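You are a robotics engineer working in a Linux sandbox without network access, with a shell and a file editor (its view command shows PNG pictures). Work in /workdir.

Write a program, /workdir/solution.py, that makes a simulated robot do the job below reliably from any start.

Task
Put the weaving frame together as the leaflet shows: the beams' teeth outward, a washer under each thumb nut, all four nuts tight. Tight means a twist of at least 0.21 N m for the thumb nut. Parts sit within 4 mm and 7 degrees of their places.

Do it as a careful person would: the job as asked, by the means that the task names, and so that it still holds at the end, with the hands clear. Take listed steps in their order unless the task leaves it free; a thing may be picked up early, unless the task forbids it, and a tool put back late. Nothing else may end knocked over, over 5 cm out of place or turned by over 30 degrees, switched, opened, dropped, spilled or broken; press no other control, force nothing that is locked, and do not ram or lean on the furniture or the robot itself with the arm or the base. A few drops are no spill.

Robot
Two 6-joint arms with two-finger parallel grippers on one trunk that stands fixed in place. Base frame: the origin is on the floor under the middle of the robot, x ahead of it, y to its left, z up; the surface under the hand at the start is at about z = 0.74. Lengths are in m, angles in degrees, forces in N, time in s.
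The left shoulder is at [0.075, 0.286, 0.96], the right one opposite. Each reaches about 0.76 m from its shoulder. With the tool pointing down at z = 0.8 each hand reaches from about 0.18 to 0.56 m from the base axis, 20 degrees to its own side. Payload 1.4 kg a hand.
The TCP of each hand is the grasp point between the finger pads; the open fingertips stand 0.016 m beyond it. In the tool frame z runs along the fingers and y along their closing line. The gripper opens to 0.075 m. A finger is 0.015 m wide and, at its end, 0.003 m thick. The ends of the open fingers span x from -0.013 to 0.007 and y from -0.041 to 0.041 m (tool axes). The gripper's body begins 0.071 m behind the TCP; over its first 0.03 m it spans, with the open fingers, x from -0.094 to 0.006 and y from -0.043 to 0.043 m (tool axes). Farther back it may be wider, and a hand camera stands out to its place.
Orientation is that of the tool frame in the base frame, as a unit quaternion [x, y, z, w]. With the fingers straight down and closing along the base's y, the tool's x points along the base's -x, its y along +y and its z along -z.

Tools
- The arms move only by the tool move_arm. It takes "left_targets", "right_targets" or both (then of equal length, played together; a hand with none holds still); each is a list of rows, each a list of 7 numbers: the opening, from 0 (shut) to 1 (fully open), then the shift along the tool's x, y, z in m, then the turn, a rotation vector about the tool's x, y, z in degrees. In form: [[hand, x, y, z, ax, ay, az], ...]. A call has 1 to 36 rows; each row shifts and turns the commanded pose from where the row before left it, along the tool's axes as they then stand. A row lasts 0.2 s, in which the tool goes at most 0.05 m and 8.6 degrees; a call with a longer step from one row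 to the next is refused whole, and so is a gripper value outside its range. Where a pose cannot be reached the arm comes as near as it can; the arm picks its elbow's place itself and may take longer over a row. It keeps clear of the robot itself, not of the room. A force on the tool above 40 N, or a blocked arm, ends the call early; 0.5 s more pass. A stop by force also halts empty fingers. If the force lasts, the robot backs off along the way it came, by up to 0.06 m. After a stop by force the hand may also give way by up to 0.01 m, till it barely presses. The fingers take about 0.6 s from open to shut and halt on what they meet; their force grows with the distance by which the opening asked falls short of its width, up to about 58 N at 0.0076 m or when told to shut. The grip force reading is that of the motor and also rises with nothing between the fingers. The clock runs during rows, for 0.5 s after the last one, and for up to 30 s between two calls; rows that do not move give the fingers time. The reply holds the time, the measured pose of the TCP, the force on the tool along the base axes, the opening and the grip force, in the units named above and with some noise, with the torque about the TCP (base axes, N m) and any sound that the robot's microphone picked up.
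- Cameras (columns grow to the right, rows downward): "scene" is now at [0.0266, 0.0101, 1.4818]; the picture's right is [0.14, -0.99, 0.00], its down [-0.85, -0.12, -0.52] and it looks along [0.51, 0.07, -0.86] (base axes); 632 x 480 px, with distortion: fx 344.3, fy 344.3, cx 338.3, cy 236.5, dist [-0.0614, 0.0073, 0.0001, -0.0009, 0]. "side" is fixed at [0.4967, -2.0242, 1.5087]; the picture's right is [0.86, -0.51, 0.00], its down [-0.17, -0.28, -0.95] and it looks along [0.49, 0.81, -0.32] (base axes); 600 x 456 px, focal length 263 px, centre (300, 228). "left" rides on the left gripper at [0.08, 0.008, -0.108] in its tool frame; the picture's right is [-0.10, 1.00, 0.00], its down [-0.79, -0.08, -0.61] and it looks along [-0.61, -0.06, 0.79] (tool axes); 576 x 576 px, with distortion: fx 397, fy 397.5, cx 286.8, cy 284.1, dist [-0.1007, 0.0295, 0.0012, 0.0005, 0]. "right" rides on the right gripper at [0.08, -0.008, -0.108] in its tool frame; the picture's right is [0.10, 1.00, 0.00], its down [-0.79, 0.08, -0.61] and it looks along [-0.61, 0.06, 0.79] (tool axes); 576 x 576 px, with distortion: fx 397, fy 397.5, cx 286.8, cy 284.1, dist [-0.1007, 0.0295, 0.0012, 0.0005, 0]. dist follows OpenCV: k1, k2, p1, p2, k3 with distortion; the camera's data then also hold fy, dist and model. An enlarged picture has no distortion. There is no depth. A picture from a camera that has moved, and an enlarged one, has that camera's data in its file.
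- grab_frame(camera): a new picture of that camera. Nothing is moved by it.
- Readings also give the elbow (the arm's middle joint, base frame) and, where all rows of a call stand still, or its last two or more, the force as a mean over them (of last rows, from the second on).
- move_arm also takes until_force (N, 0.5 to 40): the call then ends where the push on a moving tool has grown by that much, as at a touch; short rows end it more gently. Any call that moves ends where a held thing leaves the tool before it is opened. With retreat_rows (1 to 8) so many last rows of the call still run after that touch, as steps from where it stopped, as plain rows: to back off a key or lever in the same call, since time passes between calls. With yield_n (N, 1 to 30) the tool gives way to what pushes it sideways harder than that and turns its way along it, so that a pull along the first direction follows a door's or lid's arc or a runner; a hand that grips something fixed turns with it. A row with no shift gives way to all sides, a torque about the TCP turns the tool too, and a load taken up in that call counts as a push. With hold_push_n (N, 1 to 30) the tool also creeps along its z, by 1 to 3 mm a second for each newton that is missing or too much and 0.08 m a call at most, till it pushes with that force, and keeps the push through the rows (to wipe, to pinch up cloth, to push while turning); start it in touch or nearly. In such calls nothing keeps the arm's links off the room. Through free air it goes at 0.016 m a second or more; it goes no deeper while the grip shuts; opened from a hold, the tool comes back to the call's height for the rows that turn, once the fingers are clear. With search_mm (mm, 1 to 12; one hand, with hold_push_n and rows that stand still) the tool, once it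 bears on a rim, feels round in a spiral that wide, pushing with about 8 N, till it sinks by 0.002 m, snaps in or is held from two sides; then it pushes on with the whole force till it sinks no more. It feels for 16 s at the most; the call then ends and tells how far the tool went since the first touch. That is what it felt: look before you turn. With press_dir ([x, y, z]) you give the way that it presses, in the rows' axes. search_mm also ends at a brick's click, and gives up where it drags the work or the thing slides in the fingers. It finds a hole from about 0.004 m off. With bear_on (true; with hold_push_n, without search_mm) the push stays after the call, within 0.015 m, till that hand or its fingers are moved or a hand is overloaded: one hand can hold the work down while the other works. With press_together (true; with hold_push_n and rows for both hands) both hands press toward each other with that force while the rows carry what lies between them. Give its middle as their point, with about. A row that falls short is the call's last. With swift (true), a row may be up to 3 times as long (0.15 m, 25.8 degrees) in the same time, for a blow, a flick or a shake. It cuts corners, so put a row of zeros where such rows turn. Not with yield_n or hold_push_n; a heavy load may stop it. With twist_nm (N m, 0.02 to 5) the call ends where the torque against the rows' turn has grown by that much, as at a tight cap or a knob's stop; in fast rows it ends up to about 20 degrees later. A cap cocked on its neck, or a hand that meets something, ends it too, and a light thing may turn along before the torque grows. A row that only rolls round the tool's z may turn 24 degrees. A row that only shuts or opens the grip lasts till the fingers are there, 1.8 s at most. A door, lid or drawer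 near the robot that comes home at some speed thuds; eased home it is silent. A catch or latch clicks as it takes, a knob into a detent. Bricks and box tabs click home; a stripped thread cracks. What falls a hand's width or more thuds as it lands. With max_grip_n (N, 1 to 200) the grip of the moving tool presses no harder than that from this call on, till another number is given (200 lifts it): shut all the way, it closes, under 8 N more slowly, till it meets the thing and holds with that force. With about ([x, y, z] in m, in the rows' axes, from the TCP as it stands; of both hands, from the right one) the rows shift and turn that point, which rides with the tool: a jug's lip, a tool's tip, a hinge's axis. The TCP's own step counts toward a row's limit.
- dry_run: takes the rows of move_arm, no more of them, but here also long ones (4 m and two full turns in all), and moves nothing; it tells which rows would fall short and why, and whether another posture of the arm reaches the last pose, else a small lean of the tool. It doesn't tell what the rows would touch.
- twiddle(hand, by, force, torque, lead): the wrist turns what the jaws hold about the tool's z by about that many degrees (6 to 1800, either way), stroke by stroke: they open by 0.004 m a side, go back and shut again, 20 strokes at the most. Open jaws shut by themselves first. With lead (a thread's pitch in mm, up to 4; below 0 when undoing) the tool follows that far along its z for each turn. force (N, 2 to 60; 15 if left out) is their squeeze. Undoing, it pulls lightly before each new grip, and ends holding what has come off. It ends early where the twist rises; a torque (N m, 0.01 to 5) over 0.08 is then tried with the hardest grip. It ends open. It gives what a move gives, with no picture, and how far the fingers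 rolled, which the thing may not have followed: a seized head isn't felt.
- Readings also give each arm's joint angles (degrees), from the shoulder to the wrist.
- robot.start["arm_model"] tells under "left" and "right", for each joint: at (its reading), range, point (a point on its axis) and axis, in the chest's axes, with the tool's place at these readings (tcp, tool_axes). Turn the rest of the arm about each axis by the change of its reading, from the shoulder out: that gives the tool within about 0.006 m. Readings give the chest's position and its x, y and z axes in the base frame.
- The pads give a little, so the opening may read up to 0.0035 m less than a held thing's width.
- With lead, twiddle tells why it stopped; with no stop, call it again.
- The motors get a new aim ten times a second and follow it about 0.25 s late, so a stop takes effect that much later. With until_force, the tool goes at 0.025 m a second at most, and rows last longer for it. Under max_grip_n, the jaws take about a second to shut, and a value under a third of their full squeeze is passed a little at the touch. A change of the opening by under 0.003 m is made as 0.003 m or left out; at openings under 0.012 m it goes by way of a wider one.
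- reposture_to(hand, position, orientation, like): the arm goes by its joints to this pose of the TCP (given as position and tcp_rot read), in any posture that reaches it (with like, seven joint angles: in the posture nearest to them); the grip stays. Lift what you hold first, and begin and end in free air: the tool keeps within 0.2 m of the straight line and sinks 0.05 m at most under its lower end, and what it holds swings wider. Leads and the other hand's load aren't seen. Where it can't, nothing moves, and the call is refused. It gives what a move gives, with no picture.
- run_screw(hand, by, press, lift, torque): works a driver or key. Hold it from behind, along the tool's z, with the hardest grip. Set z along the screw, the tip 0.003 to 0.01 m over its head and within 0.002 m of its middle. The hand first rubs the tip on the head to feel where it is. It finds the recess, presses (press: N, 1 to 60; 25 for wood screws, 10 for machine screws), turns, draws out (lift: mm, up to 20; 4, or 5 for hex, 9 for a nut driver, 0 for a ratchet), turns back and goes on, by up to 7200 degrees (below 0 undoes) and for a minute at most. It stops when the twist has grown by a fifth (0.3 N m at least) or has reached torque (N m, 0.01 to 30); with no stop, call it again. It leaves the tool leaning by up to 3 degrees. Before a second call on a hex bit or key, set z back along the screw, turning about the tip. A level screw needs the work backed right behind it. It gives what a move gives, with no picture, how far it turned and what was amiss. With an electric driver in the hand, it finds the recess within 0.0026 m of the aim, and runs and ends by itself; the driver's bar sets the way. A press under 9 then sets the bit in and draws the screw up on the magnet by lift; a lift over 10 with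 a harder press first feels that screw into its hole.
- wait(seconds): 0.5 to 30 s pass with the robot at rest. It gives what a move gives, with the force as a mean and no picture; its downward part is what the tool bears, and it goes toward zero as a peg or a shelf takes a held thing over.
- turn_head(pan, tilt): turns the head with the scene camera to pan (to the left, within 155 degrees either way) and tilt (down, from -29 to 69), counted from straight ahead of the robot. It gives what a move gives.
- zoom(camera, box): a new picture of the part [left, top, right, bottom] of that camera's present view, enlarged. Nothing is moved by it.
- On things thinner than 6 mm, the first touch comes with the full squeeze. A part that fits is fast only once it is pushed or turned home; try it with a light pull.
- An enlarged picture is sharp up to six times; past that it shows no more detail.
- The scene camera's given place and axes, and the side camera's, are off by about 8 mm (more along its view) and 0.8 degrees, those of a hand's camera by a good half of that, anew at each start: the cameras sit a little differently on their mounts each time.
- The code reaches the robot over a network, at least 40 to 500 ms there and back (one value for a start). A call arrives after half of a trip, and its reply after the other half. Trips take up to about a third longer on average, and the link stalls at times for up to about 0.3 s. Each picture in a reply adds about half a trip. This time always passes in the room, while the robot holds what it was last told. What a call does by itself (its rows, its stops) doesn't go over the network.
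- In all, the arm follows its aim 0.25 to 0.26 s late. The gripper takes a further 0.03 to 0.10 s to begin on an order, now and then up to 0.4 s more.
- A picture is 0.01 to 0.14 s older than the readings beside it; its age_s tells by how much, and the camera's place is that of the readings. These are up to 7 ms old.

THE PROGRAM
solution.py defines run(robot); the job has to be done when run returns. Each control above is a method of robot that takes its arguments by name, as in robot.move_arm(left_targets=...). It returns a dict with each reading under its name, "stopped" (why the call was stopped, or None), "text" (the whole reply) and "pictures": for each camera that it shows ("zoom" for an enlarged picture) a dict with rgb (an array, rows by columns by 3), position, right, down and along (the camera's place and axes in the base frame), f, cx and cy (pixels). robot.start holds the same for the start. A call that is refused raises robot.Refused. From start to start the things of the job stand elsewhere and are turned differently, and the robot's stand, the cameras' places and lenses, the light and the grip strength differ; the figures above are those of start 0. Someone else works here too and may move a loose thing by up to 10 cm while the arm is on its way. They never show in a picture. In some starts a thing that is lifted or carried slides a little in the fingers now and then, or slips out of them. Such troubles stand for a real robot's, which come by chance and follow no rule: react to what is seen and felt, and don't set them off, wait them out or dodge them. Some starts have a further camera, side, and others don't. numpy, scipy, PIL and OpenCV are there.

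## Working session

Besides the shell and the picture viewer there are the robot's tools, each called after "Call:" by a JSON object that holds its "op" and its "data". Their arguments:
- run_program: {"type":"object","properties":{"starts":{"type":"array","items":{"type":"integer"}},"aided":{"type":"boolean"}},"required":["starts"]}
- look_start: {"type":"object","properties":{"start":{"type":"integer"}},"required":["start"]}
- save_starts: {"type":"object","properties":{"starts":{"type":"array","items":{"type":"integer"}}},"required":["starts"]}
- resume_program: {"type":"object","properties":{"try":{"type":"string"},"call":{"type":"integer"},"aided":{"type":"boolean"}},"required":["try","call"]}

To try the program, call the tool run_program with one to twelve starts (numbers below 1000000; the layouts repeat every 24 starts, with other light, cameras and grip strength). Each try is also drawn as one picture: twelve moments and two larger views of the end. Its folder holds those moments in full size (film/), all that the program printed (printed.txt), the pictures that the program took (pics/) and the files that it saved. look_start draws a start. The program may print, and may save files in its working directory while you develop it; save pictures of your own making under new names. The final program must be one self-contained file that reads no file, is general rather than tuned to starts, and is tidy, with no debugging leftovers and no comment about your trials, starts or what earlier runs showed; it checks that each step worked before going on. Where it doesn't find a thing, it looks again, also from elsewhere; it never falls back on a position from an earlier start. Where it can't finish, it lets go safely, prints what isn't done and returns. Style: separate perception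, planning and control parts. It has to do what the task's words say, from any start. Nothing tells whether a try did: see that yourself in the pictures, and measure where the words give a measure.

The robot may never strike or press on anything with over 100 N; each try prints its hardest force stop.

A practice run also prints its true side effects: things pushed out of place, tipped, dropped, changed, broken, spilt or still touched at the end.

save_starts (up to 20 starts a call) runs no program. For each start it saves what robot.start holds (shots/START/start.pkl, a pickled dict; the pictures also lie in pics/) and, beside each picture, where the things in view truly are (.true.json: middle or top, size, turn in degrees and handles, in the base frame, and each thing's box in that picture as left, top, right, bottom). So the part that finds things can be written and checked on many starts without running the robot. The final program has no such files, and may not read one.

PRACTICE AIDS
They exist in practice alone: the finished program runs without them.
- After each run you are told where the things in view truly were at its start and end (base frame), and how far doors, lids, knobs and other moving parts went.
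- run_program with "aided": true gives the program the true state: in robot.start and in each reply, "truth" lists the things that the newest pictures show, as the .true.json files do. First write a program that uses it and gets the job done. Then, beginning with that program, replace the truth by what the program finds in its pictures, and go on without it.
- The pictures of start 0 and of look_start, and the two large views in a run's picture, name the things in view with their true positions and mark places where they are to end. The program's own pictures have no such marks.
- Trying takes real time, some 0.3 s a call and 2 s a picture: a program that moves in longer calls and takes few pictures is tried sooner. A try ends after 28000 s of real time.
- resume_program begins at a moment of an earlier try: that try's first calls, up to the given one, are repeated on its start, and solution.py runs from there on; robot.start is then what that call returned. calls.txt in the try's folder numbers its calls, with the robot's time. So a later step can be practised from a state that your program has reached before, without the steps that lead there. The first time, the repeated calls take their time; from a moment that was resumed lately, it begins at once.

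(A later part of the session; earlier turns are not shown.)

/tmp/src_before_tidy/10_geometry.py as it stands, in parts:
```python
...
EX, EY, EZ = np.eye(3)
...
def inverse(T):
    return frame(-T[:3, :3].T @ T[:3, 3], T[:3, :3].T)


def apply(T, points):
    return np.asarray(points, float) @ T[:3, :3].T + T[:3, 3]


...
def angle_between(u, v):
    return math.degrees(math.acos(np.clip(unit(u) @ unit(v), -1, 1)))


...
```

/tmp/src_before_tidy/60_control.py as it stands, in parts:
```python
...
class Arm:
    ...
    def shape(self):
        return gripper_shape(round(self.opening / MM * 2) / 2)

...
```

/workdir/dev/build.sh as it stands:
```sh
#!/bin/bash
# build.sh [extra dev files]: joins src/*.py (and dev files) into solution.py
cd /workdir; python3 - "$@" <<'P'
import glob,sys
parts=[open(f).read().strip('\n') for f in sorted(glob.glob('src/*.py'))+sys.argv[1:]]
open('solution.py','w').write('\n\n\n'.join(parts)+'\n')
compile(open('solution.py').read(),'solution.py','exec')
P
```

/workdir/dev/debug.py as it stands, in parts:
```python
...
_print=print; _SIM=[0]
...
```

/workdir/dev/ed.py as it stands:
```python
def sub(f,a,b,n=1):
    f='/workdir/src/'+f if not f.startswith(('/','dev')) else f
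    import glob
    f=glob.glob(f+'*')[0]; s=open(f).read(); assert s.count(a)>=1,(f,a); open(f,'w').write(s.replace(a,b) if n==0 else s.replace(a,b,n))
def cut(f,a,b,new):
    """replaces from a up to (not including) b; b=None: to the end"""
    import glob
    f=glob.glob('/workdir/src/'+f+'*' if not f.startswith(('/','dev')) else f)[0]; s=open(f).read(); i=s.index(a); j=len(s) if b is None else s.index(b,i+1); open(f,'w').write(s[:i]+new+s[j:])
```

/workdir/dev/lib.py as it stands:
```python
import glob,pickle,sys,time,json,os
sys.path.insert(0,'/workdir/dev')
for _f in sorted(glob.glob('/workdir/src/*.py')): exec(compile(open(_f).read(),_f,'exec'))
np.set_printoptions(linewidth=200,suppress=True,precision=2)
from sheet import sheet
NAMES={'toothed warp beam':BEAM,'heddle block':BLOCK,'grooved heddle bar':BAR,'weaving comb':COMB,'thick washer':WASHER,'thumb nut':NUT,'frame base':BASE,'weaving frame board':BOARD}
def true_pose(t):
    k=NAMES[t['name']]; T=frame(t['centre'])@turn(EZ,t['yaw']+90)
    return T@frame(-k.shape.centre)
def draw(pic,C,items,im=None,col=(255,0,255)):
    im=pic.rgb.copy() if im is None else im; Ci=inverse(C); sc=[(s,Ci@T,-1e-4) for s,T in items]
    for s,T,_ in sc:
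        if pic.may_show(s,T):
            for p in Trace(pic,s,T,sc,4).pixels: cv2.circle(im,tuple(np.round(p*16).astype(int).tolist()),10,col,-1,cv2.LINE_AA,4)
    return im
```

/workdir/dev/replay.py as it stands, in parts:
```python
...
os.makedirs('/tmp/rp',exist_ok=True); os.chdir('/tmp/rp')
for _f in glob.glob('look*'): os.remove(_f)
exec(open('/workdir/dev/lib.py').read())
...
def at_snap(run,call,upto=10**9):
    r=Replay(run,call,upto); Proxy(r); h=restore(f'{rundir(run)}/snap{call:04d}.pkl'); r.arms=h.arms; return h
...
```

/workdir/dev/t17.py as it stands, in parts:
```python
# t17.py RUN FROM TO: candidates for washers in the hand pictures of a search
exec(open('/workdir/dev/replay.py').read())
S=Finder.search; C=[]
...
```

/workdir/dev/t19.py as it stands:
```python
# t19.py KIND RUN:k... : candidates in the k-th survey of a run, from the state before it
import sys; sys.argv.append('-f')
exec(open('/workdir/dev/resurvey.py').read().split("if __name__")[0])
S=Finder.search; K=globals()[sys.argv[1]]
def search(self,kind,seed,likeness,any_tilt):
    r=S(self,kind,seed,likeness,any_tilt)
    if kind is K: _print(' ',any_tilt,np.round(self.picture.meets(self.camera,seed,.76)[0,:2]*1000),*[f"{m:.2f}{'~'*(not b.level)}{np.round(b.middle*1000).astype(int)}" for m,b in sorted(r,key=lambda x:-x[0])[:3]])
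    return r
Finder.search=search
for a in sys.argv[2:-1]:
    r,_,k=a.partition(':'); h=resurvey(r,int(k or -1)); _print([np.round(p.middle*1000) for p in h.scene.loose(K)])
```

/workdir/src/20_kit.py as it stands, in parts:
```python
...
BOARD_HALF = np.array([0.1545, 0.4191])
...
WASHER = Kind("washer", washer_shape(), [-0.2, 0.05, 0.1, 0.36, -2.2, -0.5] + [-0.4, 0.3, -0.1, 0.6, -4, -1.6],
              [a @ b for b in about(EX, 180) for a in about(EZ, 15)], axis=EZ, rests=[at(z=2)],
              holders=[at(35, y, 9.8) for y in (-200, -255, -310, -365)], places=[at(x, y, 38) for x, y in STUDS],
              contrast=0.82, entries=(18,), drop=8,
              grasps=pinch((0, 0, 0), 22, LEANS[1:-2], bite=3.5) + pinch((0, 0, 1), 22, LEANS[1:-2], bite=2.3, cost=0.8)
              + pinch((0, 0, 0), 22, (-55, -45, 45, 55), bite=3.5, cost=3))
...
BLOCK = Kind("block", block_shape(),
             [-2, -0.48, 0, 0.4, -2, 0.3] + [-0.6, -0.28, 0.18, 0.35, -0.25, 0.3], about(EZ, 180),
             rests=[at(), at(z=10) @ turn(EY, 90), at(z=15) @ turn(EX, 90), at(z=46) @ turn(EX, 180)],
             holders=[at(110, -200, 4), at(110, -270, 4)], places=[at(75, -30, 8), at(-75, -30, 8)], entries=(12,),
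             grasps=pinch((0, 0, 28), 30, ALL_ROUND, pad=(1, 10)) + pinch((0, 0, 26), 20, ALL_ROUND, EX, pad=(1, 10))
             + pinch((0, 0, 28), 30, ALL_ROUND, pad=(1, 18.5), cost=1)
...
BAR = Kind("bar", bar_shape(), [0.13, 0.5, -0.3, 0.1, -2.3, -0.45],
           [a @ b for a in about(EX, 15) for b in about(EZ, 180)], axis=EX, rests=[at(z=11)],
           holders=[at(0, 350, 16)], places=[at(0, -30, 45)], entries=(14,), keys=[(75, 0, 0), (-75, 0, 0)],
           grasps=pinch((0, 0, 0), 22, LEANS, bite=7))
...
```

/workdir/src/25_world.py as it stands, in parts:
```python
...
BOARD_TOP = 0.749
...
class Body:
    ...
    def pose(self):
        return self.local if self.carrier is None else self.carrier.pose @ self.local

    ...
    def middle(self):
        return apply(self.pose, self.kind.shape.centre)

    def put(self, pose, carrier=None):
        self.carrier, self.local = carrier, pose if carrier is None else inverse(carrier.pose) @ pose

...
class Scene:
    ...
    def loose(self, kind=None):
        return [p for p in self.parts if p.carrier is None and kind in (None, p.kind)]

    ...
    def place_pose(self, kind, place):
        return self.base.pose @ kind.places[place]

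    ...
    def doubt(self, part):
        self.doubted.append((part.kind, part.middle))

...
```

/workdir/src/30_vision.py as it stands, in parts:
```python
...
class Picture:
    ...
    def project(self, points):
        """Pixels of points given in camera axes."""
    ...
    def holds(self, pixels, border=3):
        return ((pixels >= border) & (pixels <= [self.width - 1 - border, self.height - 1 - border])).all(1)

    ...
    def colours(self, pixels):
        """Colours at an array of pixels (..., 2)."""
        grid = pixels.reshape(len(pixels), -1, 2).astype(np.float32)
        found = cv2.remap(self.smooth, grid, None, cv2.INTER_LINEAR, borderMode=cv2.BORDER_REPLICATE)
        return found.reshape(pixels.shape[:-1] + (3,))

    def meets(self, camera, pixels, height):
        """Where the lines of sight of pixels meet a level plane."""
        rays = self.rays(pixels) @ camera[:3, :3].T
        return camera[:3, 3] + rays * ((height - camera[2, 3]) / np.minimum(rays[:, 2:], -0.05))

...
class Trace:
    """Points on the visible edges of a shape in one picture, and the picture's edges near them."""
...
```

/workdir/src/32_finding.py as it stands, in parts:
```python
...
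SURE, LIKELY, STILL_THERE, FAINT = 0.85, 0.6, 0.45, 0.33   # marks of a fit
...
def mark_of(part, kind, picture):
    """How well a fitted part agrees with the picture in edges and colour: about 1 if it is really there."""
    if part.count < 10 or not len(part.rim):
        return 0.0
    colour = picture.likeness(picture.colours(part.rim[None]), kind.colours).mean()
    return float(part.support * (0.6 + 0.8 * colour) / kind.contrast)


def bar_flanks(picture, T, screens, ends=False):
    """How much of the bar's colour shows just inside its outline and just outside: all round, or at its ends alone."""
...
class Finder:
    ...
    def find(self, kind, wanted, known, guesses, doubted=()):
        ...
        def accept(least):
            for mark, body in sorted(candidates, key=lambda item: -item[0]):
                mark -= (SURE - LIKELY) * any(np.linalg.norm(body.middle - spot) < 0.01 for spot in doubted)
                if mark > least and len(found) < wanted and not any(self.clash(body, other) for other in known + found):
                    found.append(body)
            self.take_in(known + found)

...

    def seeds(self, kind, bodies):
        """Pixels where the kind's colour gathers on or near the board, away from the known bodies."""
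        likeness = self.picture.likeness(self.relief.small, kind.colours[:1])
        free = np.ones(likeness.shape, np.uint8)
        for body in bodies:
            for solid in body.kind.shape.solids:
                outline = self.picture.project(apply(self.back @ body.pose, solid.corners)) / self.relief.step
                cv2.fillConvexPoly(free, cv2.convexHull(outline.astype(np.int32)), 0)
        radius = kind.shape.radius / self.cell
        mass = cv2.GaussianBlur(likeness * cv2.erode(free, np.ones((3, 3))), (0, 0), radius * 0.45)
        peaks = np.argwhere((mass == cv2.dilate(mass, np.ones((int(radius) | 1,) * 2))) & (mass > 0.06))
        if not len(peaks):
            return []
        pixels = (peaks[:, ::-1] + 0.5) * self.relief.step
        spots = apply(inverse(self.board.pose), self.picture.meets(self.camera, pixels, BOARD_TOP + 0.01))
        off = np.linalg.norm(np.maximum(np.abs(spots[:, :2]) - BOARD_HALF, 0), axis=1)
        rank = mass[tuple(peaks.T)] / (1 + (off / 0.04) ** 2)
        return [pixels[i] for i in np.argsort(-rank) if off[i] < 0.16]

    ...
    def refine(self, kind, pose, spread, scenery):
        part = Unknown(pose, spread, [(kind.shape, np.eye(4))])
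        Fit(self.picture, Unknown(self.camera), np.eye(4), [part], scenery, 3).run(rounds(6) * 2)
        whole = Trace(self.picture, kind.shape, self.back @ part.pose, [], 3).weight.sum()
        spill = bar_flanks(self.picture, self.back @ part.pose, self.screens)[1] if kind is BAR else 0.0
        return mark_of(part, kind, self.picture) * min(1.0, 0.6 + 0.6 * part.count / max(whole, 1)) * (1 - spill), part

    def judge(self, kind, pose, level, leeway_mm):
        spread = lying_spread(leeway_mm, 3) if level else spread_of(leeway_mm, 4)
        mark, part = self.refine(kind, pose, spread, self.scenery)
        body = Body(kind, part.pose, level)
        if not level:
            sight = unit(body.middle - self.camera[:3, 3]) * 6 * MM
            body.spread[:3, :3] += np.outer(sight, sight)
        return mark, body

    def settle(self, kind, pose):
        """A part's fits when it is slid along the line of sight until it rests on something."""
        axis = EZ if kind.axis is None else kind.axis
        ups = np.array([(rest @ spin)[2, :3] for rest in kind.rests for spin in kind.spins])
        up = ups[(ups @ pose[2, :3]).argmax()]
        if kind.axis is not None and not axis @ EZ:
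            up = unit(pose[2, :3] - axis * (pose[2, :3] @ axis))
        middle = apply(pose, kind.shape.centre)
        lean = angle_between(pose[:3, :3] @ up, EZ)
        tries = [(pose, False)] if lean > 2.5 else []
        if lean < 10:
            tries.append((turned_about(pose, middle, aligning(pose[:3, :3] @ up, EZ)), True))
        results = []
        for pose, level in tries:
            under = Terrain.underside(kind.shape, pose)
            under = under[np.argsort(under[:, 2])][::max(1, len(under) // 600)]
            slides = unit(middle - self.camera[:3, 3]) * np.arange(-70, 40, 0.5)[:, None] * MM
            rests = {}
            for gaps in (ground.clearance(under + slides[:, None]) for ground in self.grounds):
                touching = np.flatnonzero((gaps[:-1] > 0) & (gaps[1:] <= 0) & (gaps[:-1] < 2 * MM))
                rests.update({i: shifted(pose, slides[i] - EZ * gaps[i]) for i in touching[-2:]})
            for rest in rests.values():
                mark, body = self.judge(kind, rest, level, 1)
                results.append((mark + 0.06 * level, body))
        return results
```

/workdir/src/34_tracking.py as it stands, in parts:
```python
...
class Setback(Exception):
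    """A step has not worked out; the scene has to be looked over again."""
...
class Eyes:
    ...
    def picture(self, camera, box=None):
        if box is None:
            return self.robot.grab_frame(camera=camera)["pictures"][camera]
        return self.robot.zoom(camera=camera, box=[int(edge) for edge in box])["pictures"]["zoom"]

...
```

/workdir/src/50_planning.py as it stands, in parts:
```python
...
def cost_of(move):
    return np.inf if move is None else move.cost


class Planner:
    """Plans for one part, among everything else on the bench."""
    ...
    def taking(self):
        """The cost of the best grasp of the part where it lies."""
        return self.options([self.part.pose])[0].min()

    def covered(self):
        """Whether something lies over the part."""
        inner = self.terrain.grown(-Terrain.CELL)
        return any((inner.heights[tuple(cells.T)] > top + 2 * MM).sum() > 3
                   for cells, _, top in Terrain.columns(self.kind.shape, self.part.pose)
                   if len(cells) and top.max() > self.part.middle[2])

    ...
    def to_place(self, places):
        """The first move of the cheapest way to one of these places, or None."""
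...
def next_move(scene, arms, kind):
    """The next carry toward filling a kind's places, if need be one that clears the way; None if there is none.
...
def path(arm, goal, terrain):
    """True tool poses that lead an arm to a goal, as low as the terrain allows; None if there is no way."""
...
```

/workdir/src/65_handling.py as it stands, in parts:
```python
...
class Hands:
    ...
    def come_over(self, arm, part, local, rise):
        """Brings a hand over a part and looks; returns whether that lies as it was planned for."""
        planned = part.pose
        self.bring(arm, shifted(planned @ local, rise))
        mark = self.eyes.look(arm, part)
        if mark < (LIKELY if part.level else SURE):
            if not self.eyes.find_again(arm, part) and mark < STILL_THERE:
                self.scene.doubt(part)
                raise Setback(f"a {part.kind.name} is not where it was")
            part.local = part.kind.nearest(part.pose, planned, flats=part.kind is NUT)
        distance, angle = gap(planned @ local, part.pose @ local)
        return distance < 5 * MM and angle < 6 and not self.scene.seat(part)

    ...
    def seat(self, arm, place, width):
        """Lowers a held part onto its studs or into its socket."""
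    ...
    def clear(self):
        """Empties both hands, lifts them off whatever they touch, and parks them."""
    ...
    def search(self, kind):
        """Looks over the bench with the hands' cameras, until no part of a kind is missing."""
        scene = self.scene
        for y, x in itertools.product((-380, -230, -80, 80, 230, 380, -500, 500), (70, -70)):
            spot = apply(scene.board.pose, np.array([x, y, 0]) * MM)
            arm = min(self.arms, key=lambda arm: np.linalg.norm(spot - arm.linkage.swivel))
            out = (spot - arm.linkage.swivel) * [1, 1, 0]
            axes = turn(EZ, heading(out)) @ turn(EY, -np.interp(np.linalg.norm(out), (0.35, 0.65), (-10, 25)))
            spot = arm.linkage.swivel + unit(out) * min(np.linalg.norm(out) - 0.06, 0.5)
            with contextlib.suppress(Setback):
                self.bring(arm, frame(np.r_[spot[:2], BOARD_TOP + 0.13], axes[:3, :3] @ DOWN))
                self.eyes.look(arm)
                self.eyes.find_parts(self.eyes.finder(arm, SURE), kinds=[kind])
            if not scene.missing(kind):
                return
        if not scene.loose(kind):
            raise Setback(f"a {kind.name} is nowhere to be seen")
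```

View /workdir/pics/s.png

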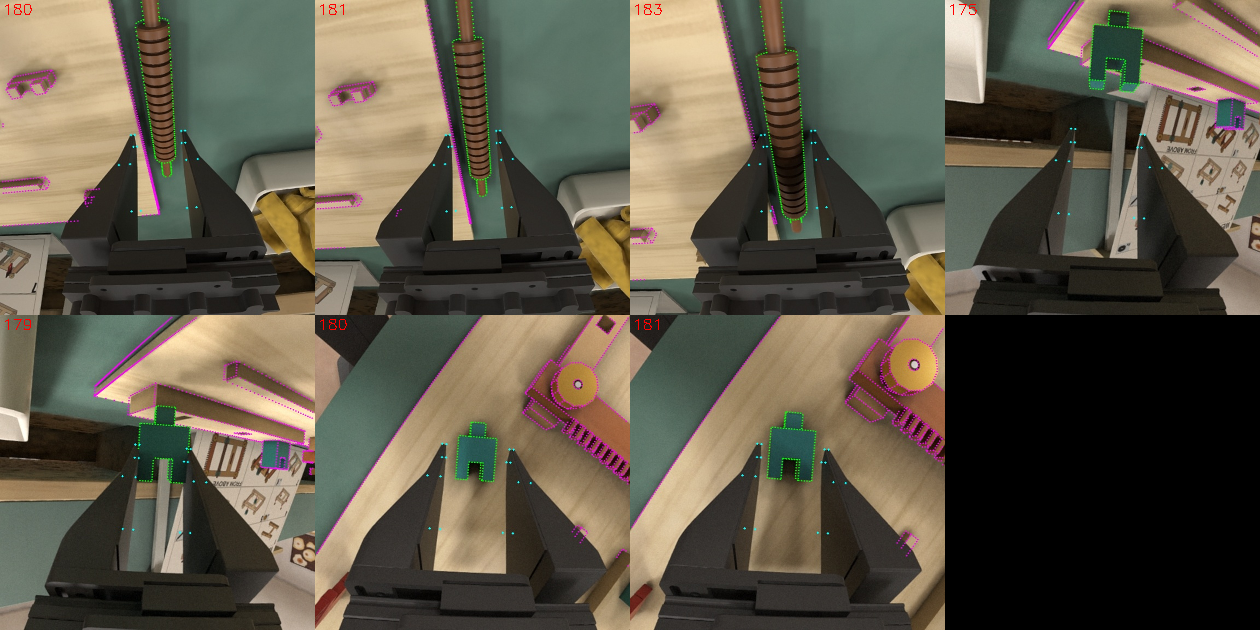

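```bash
cd /workdir; export OMP_NUM_THREADS=1; cat > /tmp/t.py <<'E'
exec(open('/workdir/dev/replay.py').read())
h=at_snap('038_start40',182); sc=h.scene
ws=sc.loose(WASHER); w=min(ws,key=lambda p:p.middle[1]); w.put(sc.place_pose(WASHER,3)); sc.seat(w)
w=sc.loose(WASHER)[0]; b=[p for p in sc.loose(BLOCK) if not p.level][0]
_print(w.middle,w.level,angle_between(w.pose[:3,2],EZ),b.middle)
_print('washer covered',Planner(sc,h.arms,w).covered(),'ignoring all',Planner(sc,h.arms,w,sc.loose()).covered(),cost_of(Planner(sc,h.arms,w,sc.loose()).to_place([2])))
_print('block covered',Planner(sc,h.arms,b).covered(),Planner(sc,h.arms,b).taking())
_print(next_move(sc,h.arms,WASHER))
_print(Planner(sc,h.arms,w,sc.loose()).taking())
E
python3 /tmp/t.py
```

```text
[0.7 0.2 0.7] False 48.269154561974595 [ 0.6 -0.2  0.8]
washer covered False ignoring all False inf
block covered False 0.7402251914421434
None
inf
```

```bash
cd /workdir; export OMP_NUM_THREADS=1; python3 - <<'E'
import sys; sys.path.insert(0,'/workdir/dev')
from ed import *
sub('32','''        spots = apply(inverse(self.board.pose), self.picture.meets(self.camera, pixels, BOARD_TOP + 0.01))
        off = np.linalg.norm(np.maximum(np.abs(spots[:, :2]) - BOARD_HALF, 0), axis=1)
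''','''        off = self.off_board(self.picture.meets(self.camera, pixels, BOARD_TOP + 0.01))
''')
sub('32','''    def seeds(self, kind, bodies):
''','''    def off_board(self, points):
        """How far points lie beyond the board's edges."""
        spots = apply(inverse(self.board.pose), points)[..., :2]
        return np.linalg.norm(np.maximum(np.abs(spots) - BOARD_HALF, 0), axis=-1)

    def seeds(self, kind, bodies):
''')
sub('32','''                results.append((mark + 0.06 * level, body))
''','''                unpropped = not level and self.off_board(body.middle) > kind.shape.radius
                results.append((mark + 0.06 * level - 0.15 * unpropped, body))
''')
cut('32','''        whole = Trace(self.picture, kind.shape, self.back @ part.pose, [], 3).weight.sum()
''','''    def judge(''','''        T = self.back @ part.pose
        unhidden = part.count / max(Trace(self.picture, kind.shape, T, [], 3).weight.sum(), 1)
        pixels = self.picture.project(apply(T, kind.shape.corners))
        pictured = (self.picture.holds(pixels) & self.picture.colours(pixels[None])[0].any(1)).mean()
        spill = bar_flanks(self.picture, T, self.screens)[1] if kind is BAR else 0.0
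        return mark_of(part, kind, self.picture) * min(1.0, 0.6 + 0.6 * unhidden, 0.4 + pictured) * (1 - spill), part

''')
sub('32','''                mark -= (SURE - LIKELY) * any(np.linalg.norm(body.middle - spot) < 0.01 for spot in doubted)
''','''                mark -= 0.25 * any(np.linalg.norm(body.middle - spot) < kind.shape.radius / 2 for spot in doubted)
''')
sub('65','''                self.scene.doubt(part)
                raise''','''                if mark < FAINT:
                    self.scene.doubt(part)
                raise''')
sub('65','''        if not scene.loose(kind):
            raise Setback(f"a {kind.name} is nowhere to be seen")''','''        if not scene.loose(kind):
            scene.doubted.clear()
            raise Setback(f"a {kind.name} is nowhere to be seen")''')
E
dev/build.sh dev/debug.py; awk 'length>120' src/*.py; python3 dev/t19.py BAR 038_start40:2 038_start40:3 | grep -v "0\.[0-4][0-9]\[.*0\.[0-4]"; cat dev/t14.py
```

```text
  False [498. 425.] 0.85[501 426 760] 0.84[501 426 760]
  False [266. 231.] 0.66[267 234 751] 0.53[266 197 751]
  True [498. 425.] 0.87[501 426 760] 0.85[502 426 759]
038_start40 244 10s co0.95 co0.95 bl1.29 ba0.77 nu1.65 nu1.52 nu1.45 nu1.41 | seated be be wa wa wa | loose co bl bl ba nu nu nu nu wa
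[array([501., 426., 760.])]
  False [497. 425.] 0.79[501 426 760] 0.76[501 426 760]
  False [265. 232.] 0.62[266 220 751] 0.62[266 221 751] 0.47~[265 220 754]
  True [497. 425.] 0.82[501 426 760] 0.43~[484 420 772]
  True [774. -38.] 0.27~[716   3 784] 0.19~[717   4 783]
038_start40 685 13s bl1.30 bl1.30 co0.94 co0.96 ba0.59 | seated be be wa wa wa bl bl nu nu nu nu wa | loose co ba
[array([501., 426., 760.])]
# t14.py [-v] [runs]: redoes the first survey of recorded runs and compares with the truth; caches scenes for dev/t15.py
exec(open('/workdir/dev/resurvey.py').read().split("J=Finder.judge")[0])
def truth(layout):
    out=[]
    for f in glob.glob(f'/workdir/shots/{layout}/pics/*.true.json'):
        j=json.load(open(f))
        for t in (j if isinstance(j,list) else j['things']):
            if t['name'] in NAMES and not any(o[0] is NAMES[t['name']] and np.allclose(o[1],t['centre'],atol=.003) for o in out): out.append((NAMES[t['name']],np.array(t['centre'])))
    return out
def first(run):
    i=surveys(run)[0]; snaps=sorted(glob.glob(rundir(run)+'/snap*.pkl')); h=at_snap(run,int(snaps[0][-8:-4])); h.eyes.robot._r.i=i-1
    sc=Scene(); sc.board=h.scene.board; h.scene=h.eyes.scene=sc; _survey(h.eyes); return h
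if __name__=='__main__':
  runs=[a for a in sys.argv[1:] if a[0]!='-'] or sorted(d.split('/')[-2] for d in glob.glob('/workdir/runs/03[4-9]*/record.pkl')+glob.glob('/workdir/runs/04*/record.pkl'))
  if '-0' in sys.argv: runs=runs[::2]
  if '-1' in sys.argv: runs=runs[1::2]
  for run in runs:
    t=time.time(); h=first(run); sc=h.scene; T=truth(int(run.split('start')[1])%24); B=[c for k,c in T if k is BOARD][0]; out=[]
    to=frame([B[0],B[1],BOARD_TOP])@inverse(sc.board.pose); left=list(sc.parts)
    for k,c in T:
        if k in STEPS:
            def mid(p): v=apply(to@p.pose,k.shape.corners); return (v.min(0)+v.max(0))/2
            q=min((p for p in left if p.kind is k),key=lambda p:np.linalg.norm(mid(p)-c),default=None); d=9 if q is None else np.linalg.norm(mid(q)-c)
            if d<.012: left.remove(q)
            if d>.004: out.append(f'{k.name}{np.round(c*1000).astype(int)}:'+('MISSED' if d>=.012 else f'{d*1000:.0f}mm'))
    out+=[f"extra {p.kind.name}{'~'*(not p.level)}{np.round(apply(to,p.middle)*1000).astype(int)}" for p in left]
    _print(run[2:3]+run[9:].rjust(3,'_'),len([1 for k,c in T if k in STEPS]),len(sc.parts),*out,'%.0fs'%(time.time()-t),flush=True)
    pickle.dump((sc.board.pose,sc.base.pose,[(p.kind.name,p.pose,p.level) for p in sc.parts],sc.surroundings.heights.astype(np.float16)),open(f'/workdir/dev/scenes/{run}.pkl','wb'))
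```

```bash
cd /workdir; export OMP_NUM_THREADS=1; python3 - <<'E'
import sys; sys.path.insert(0,'/workdir/dev')
from ed import *
sub('32','''        pixels = self.picture.project(apply(T, kind.shape.corners))
        pictured = (self.picture.holds(pixels) & self.picture.colours(pixels[None])[0].any(1)).mean()
''','''        pictured = self.picture.holds(self.picture.project(apply(T, kind.shape.corners))).mean()
''')
sub('dev/replay.py',"for _f in glob.glob('look*'): os.remove(_f)","os.system('rm -f look*')")
E
dev/build.sh dev/debug.py; python3 dev/t19.py BAR 038_start40:2 | grep "266"; dev/all14 | tr '\n' ';'
```

```text
  False [266. 231.] 0.66[267 234 751] 0.55[266 197 751]
4_51 14 14 6s;4_57 14 14 6s;4_58 14 14 6s;4_73 14 14 6s;5_73 14 14 6s;5_74 14 14 6s;5_75 14 14 6s;5_77 14 14 5s;5_78 14 14 5s;5_79 14 14 7s;5_81 14 14 6s;5_83 14 14 5s;6_12 14 14 5s;6_13 14 14 5s;6_14 14 14 16s;6_15 14 14 5s;6_16 14 14 9s;6_17 14 14 10s;6_18 14 14 18s;6_19 14 14 6s;6_20 14 14 7s;6_21 14 14 5s;6_22 14 14 5s;6_23 14 14 14s;8_40 14 13 washer[ 547 -231  760]:MISSED 9s;8_41 14 13 block[571 -77 767]:7mm washer[545 -85 761]:MISSED 10s;8_44 14 14 9s;8_47 14 14 18s;8_64 14 13 washer[ 547 -231  760]:MISSED 8s;8_65 14 14 11s;8_68 14 14 9s;8_71 14 14 15s;
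```

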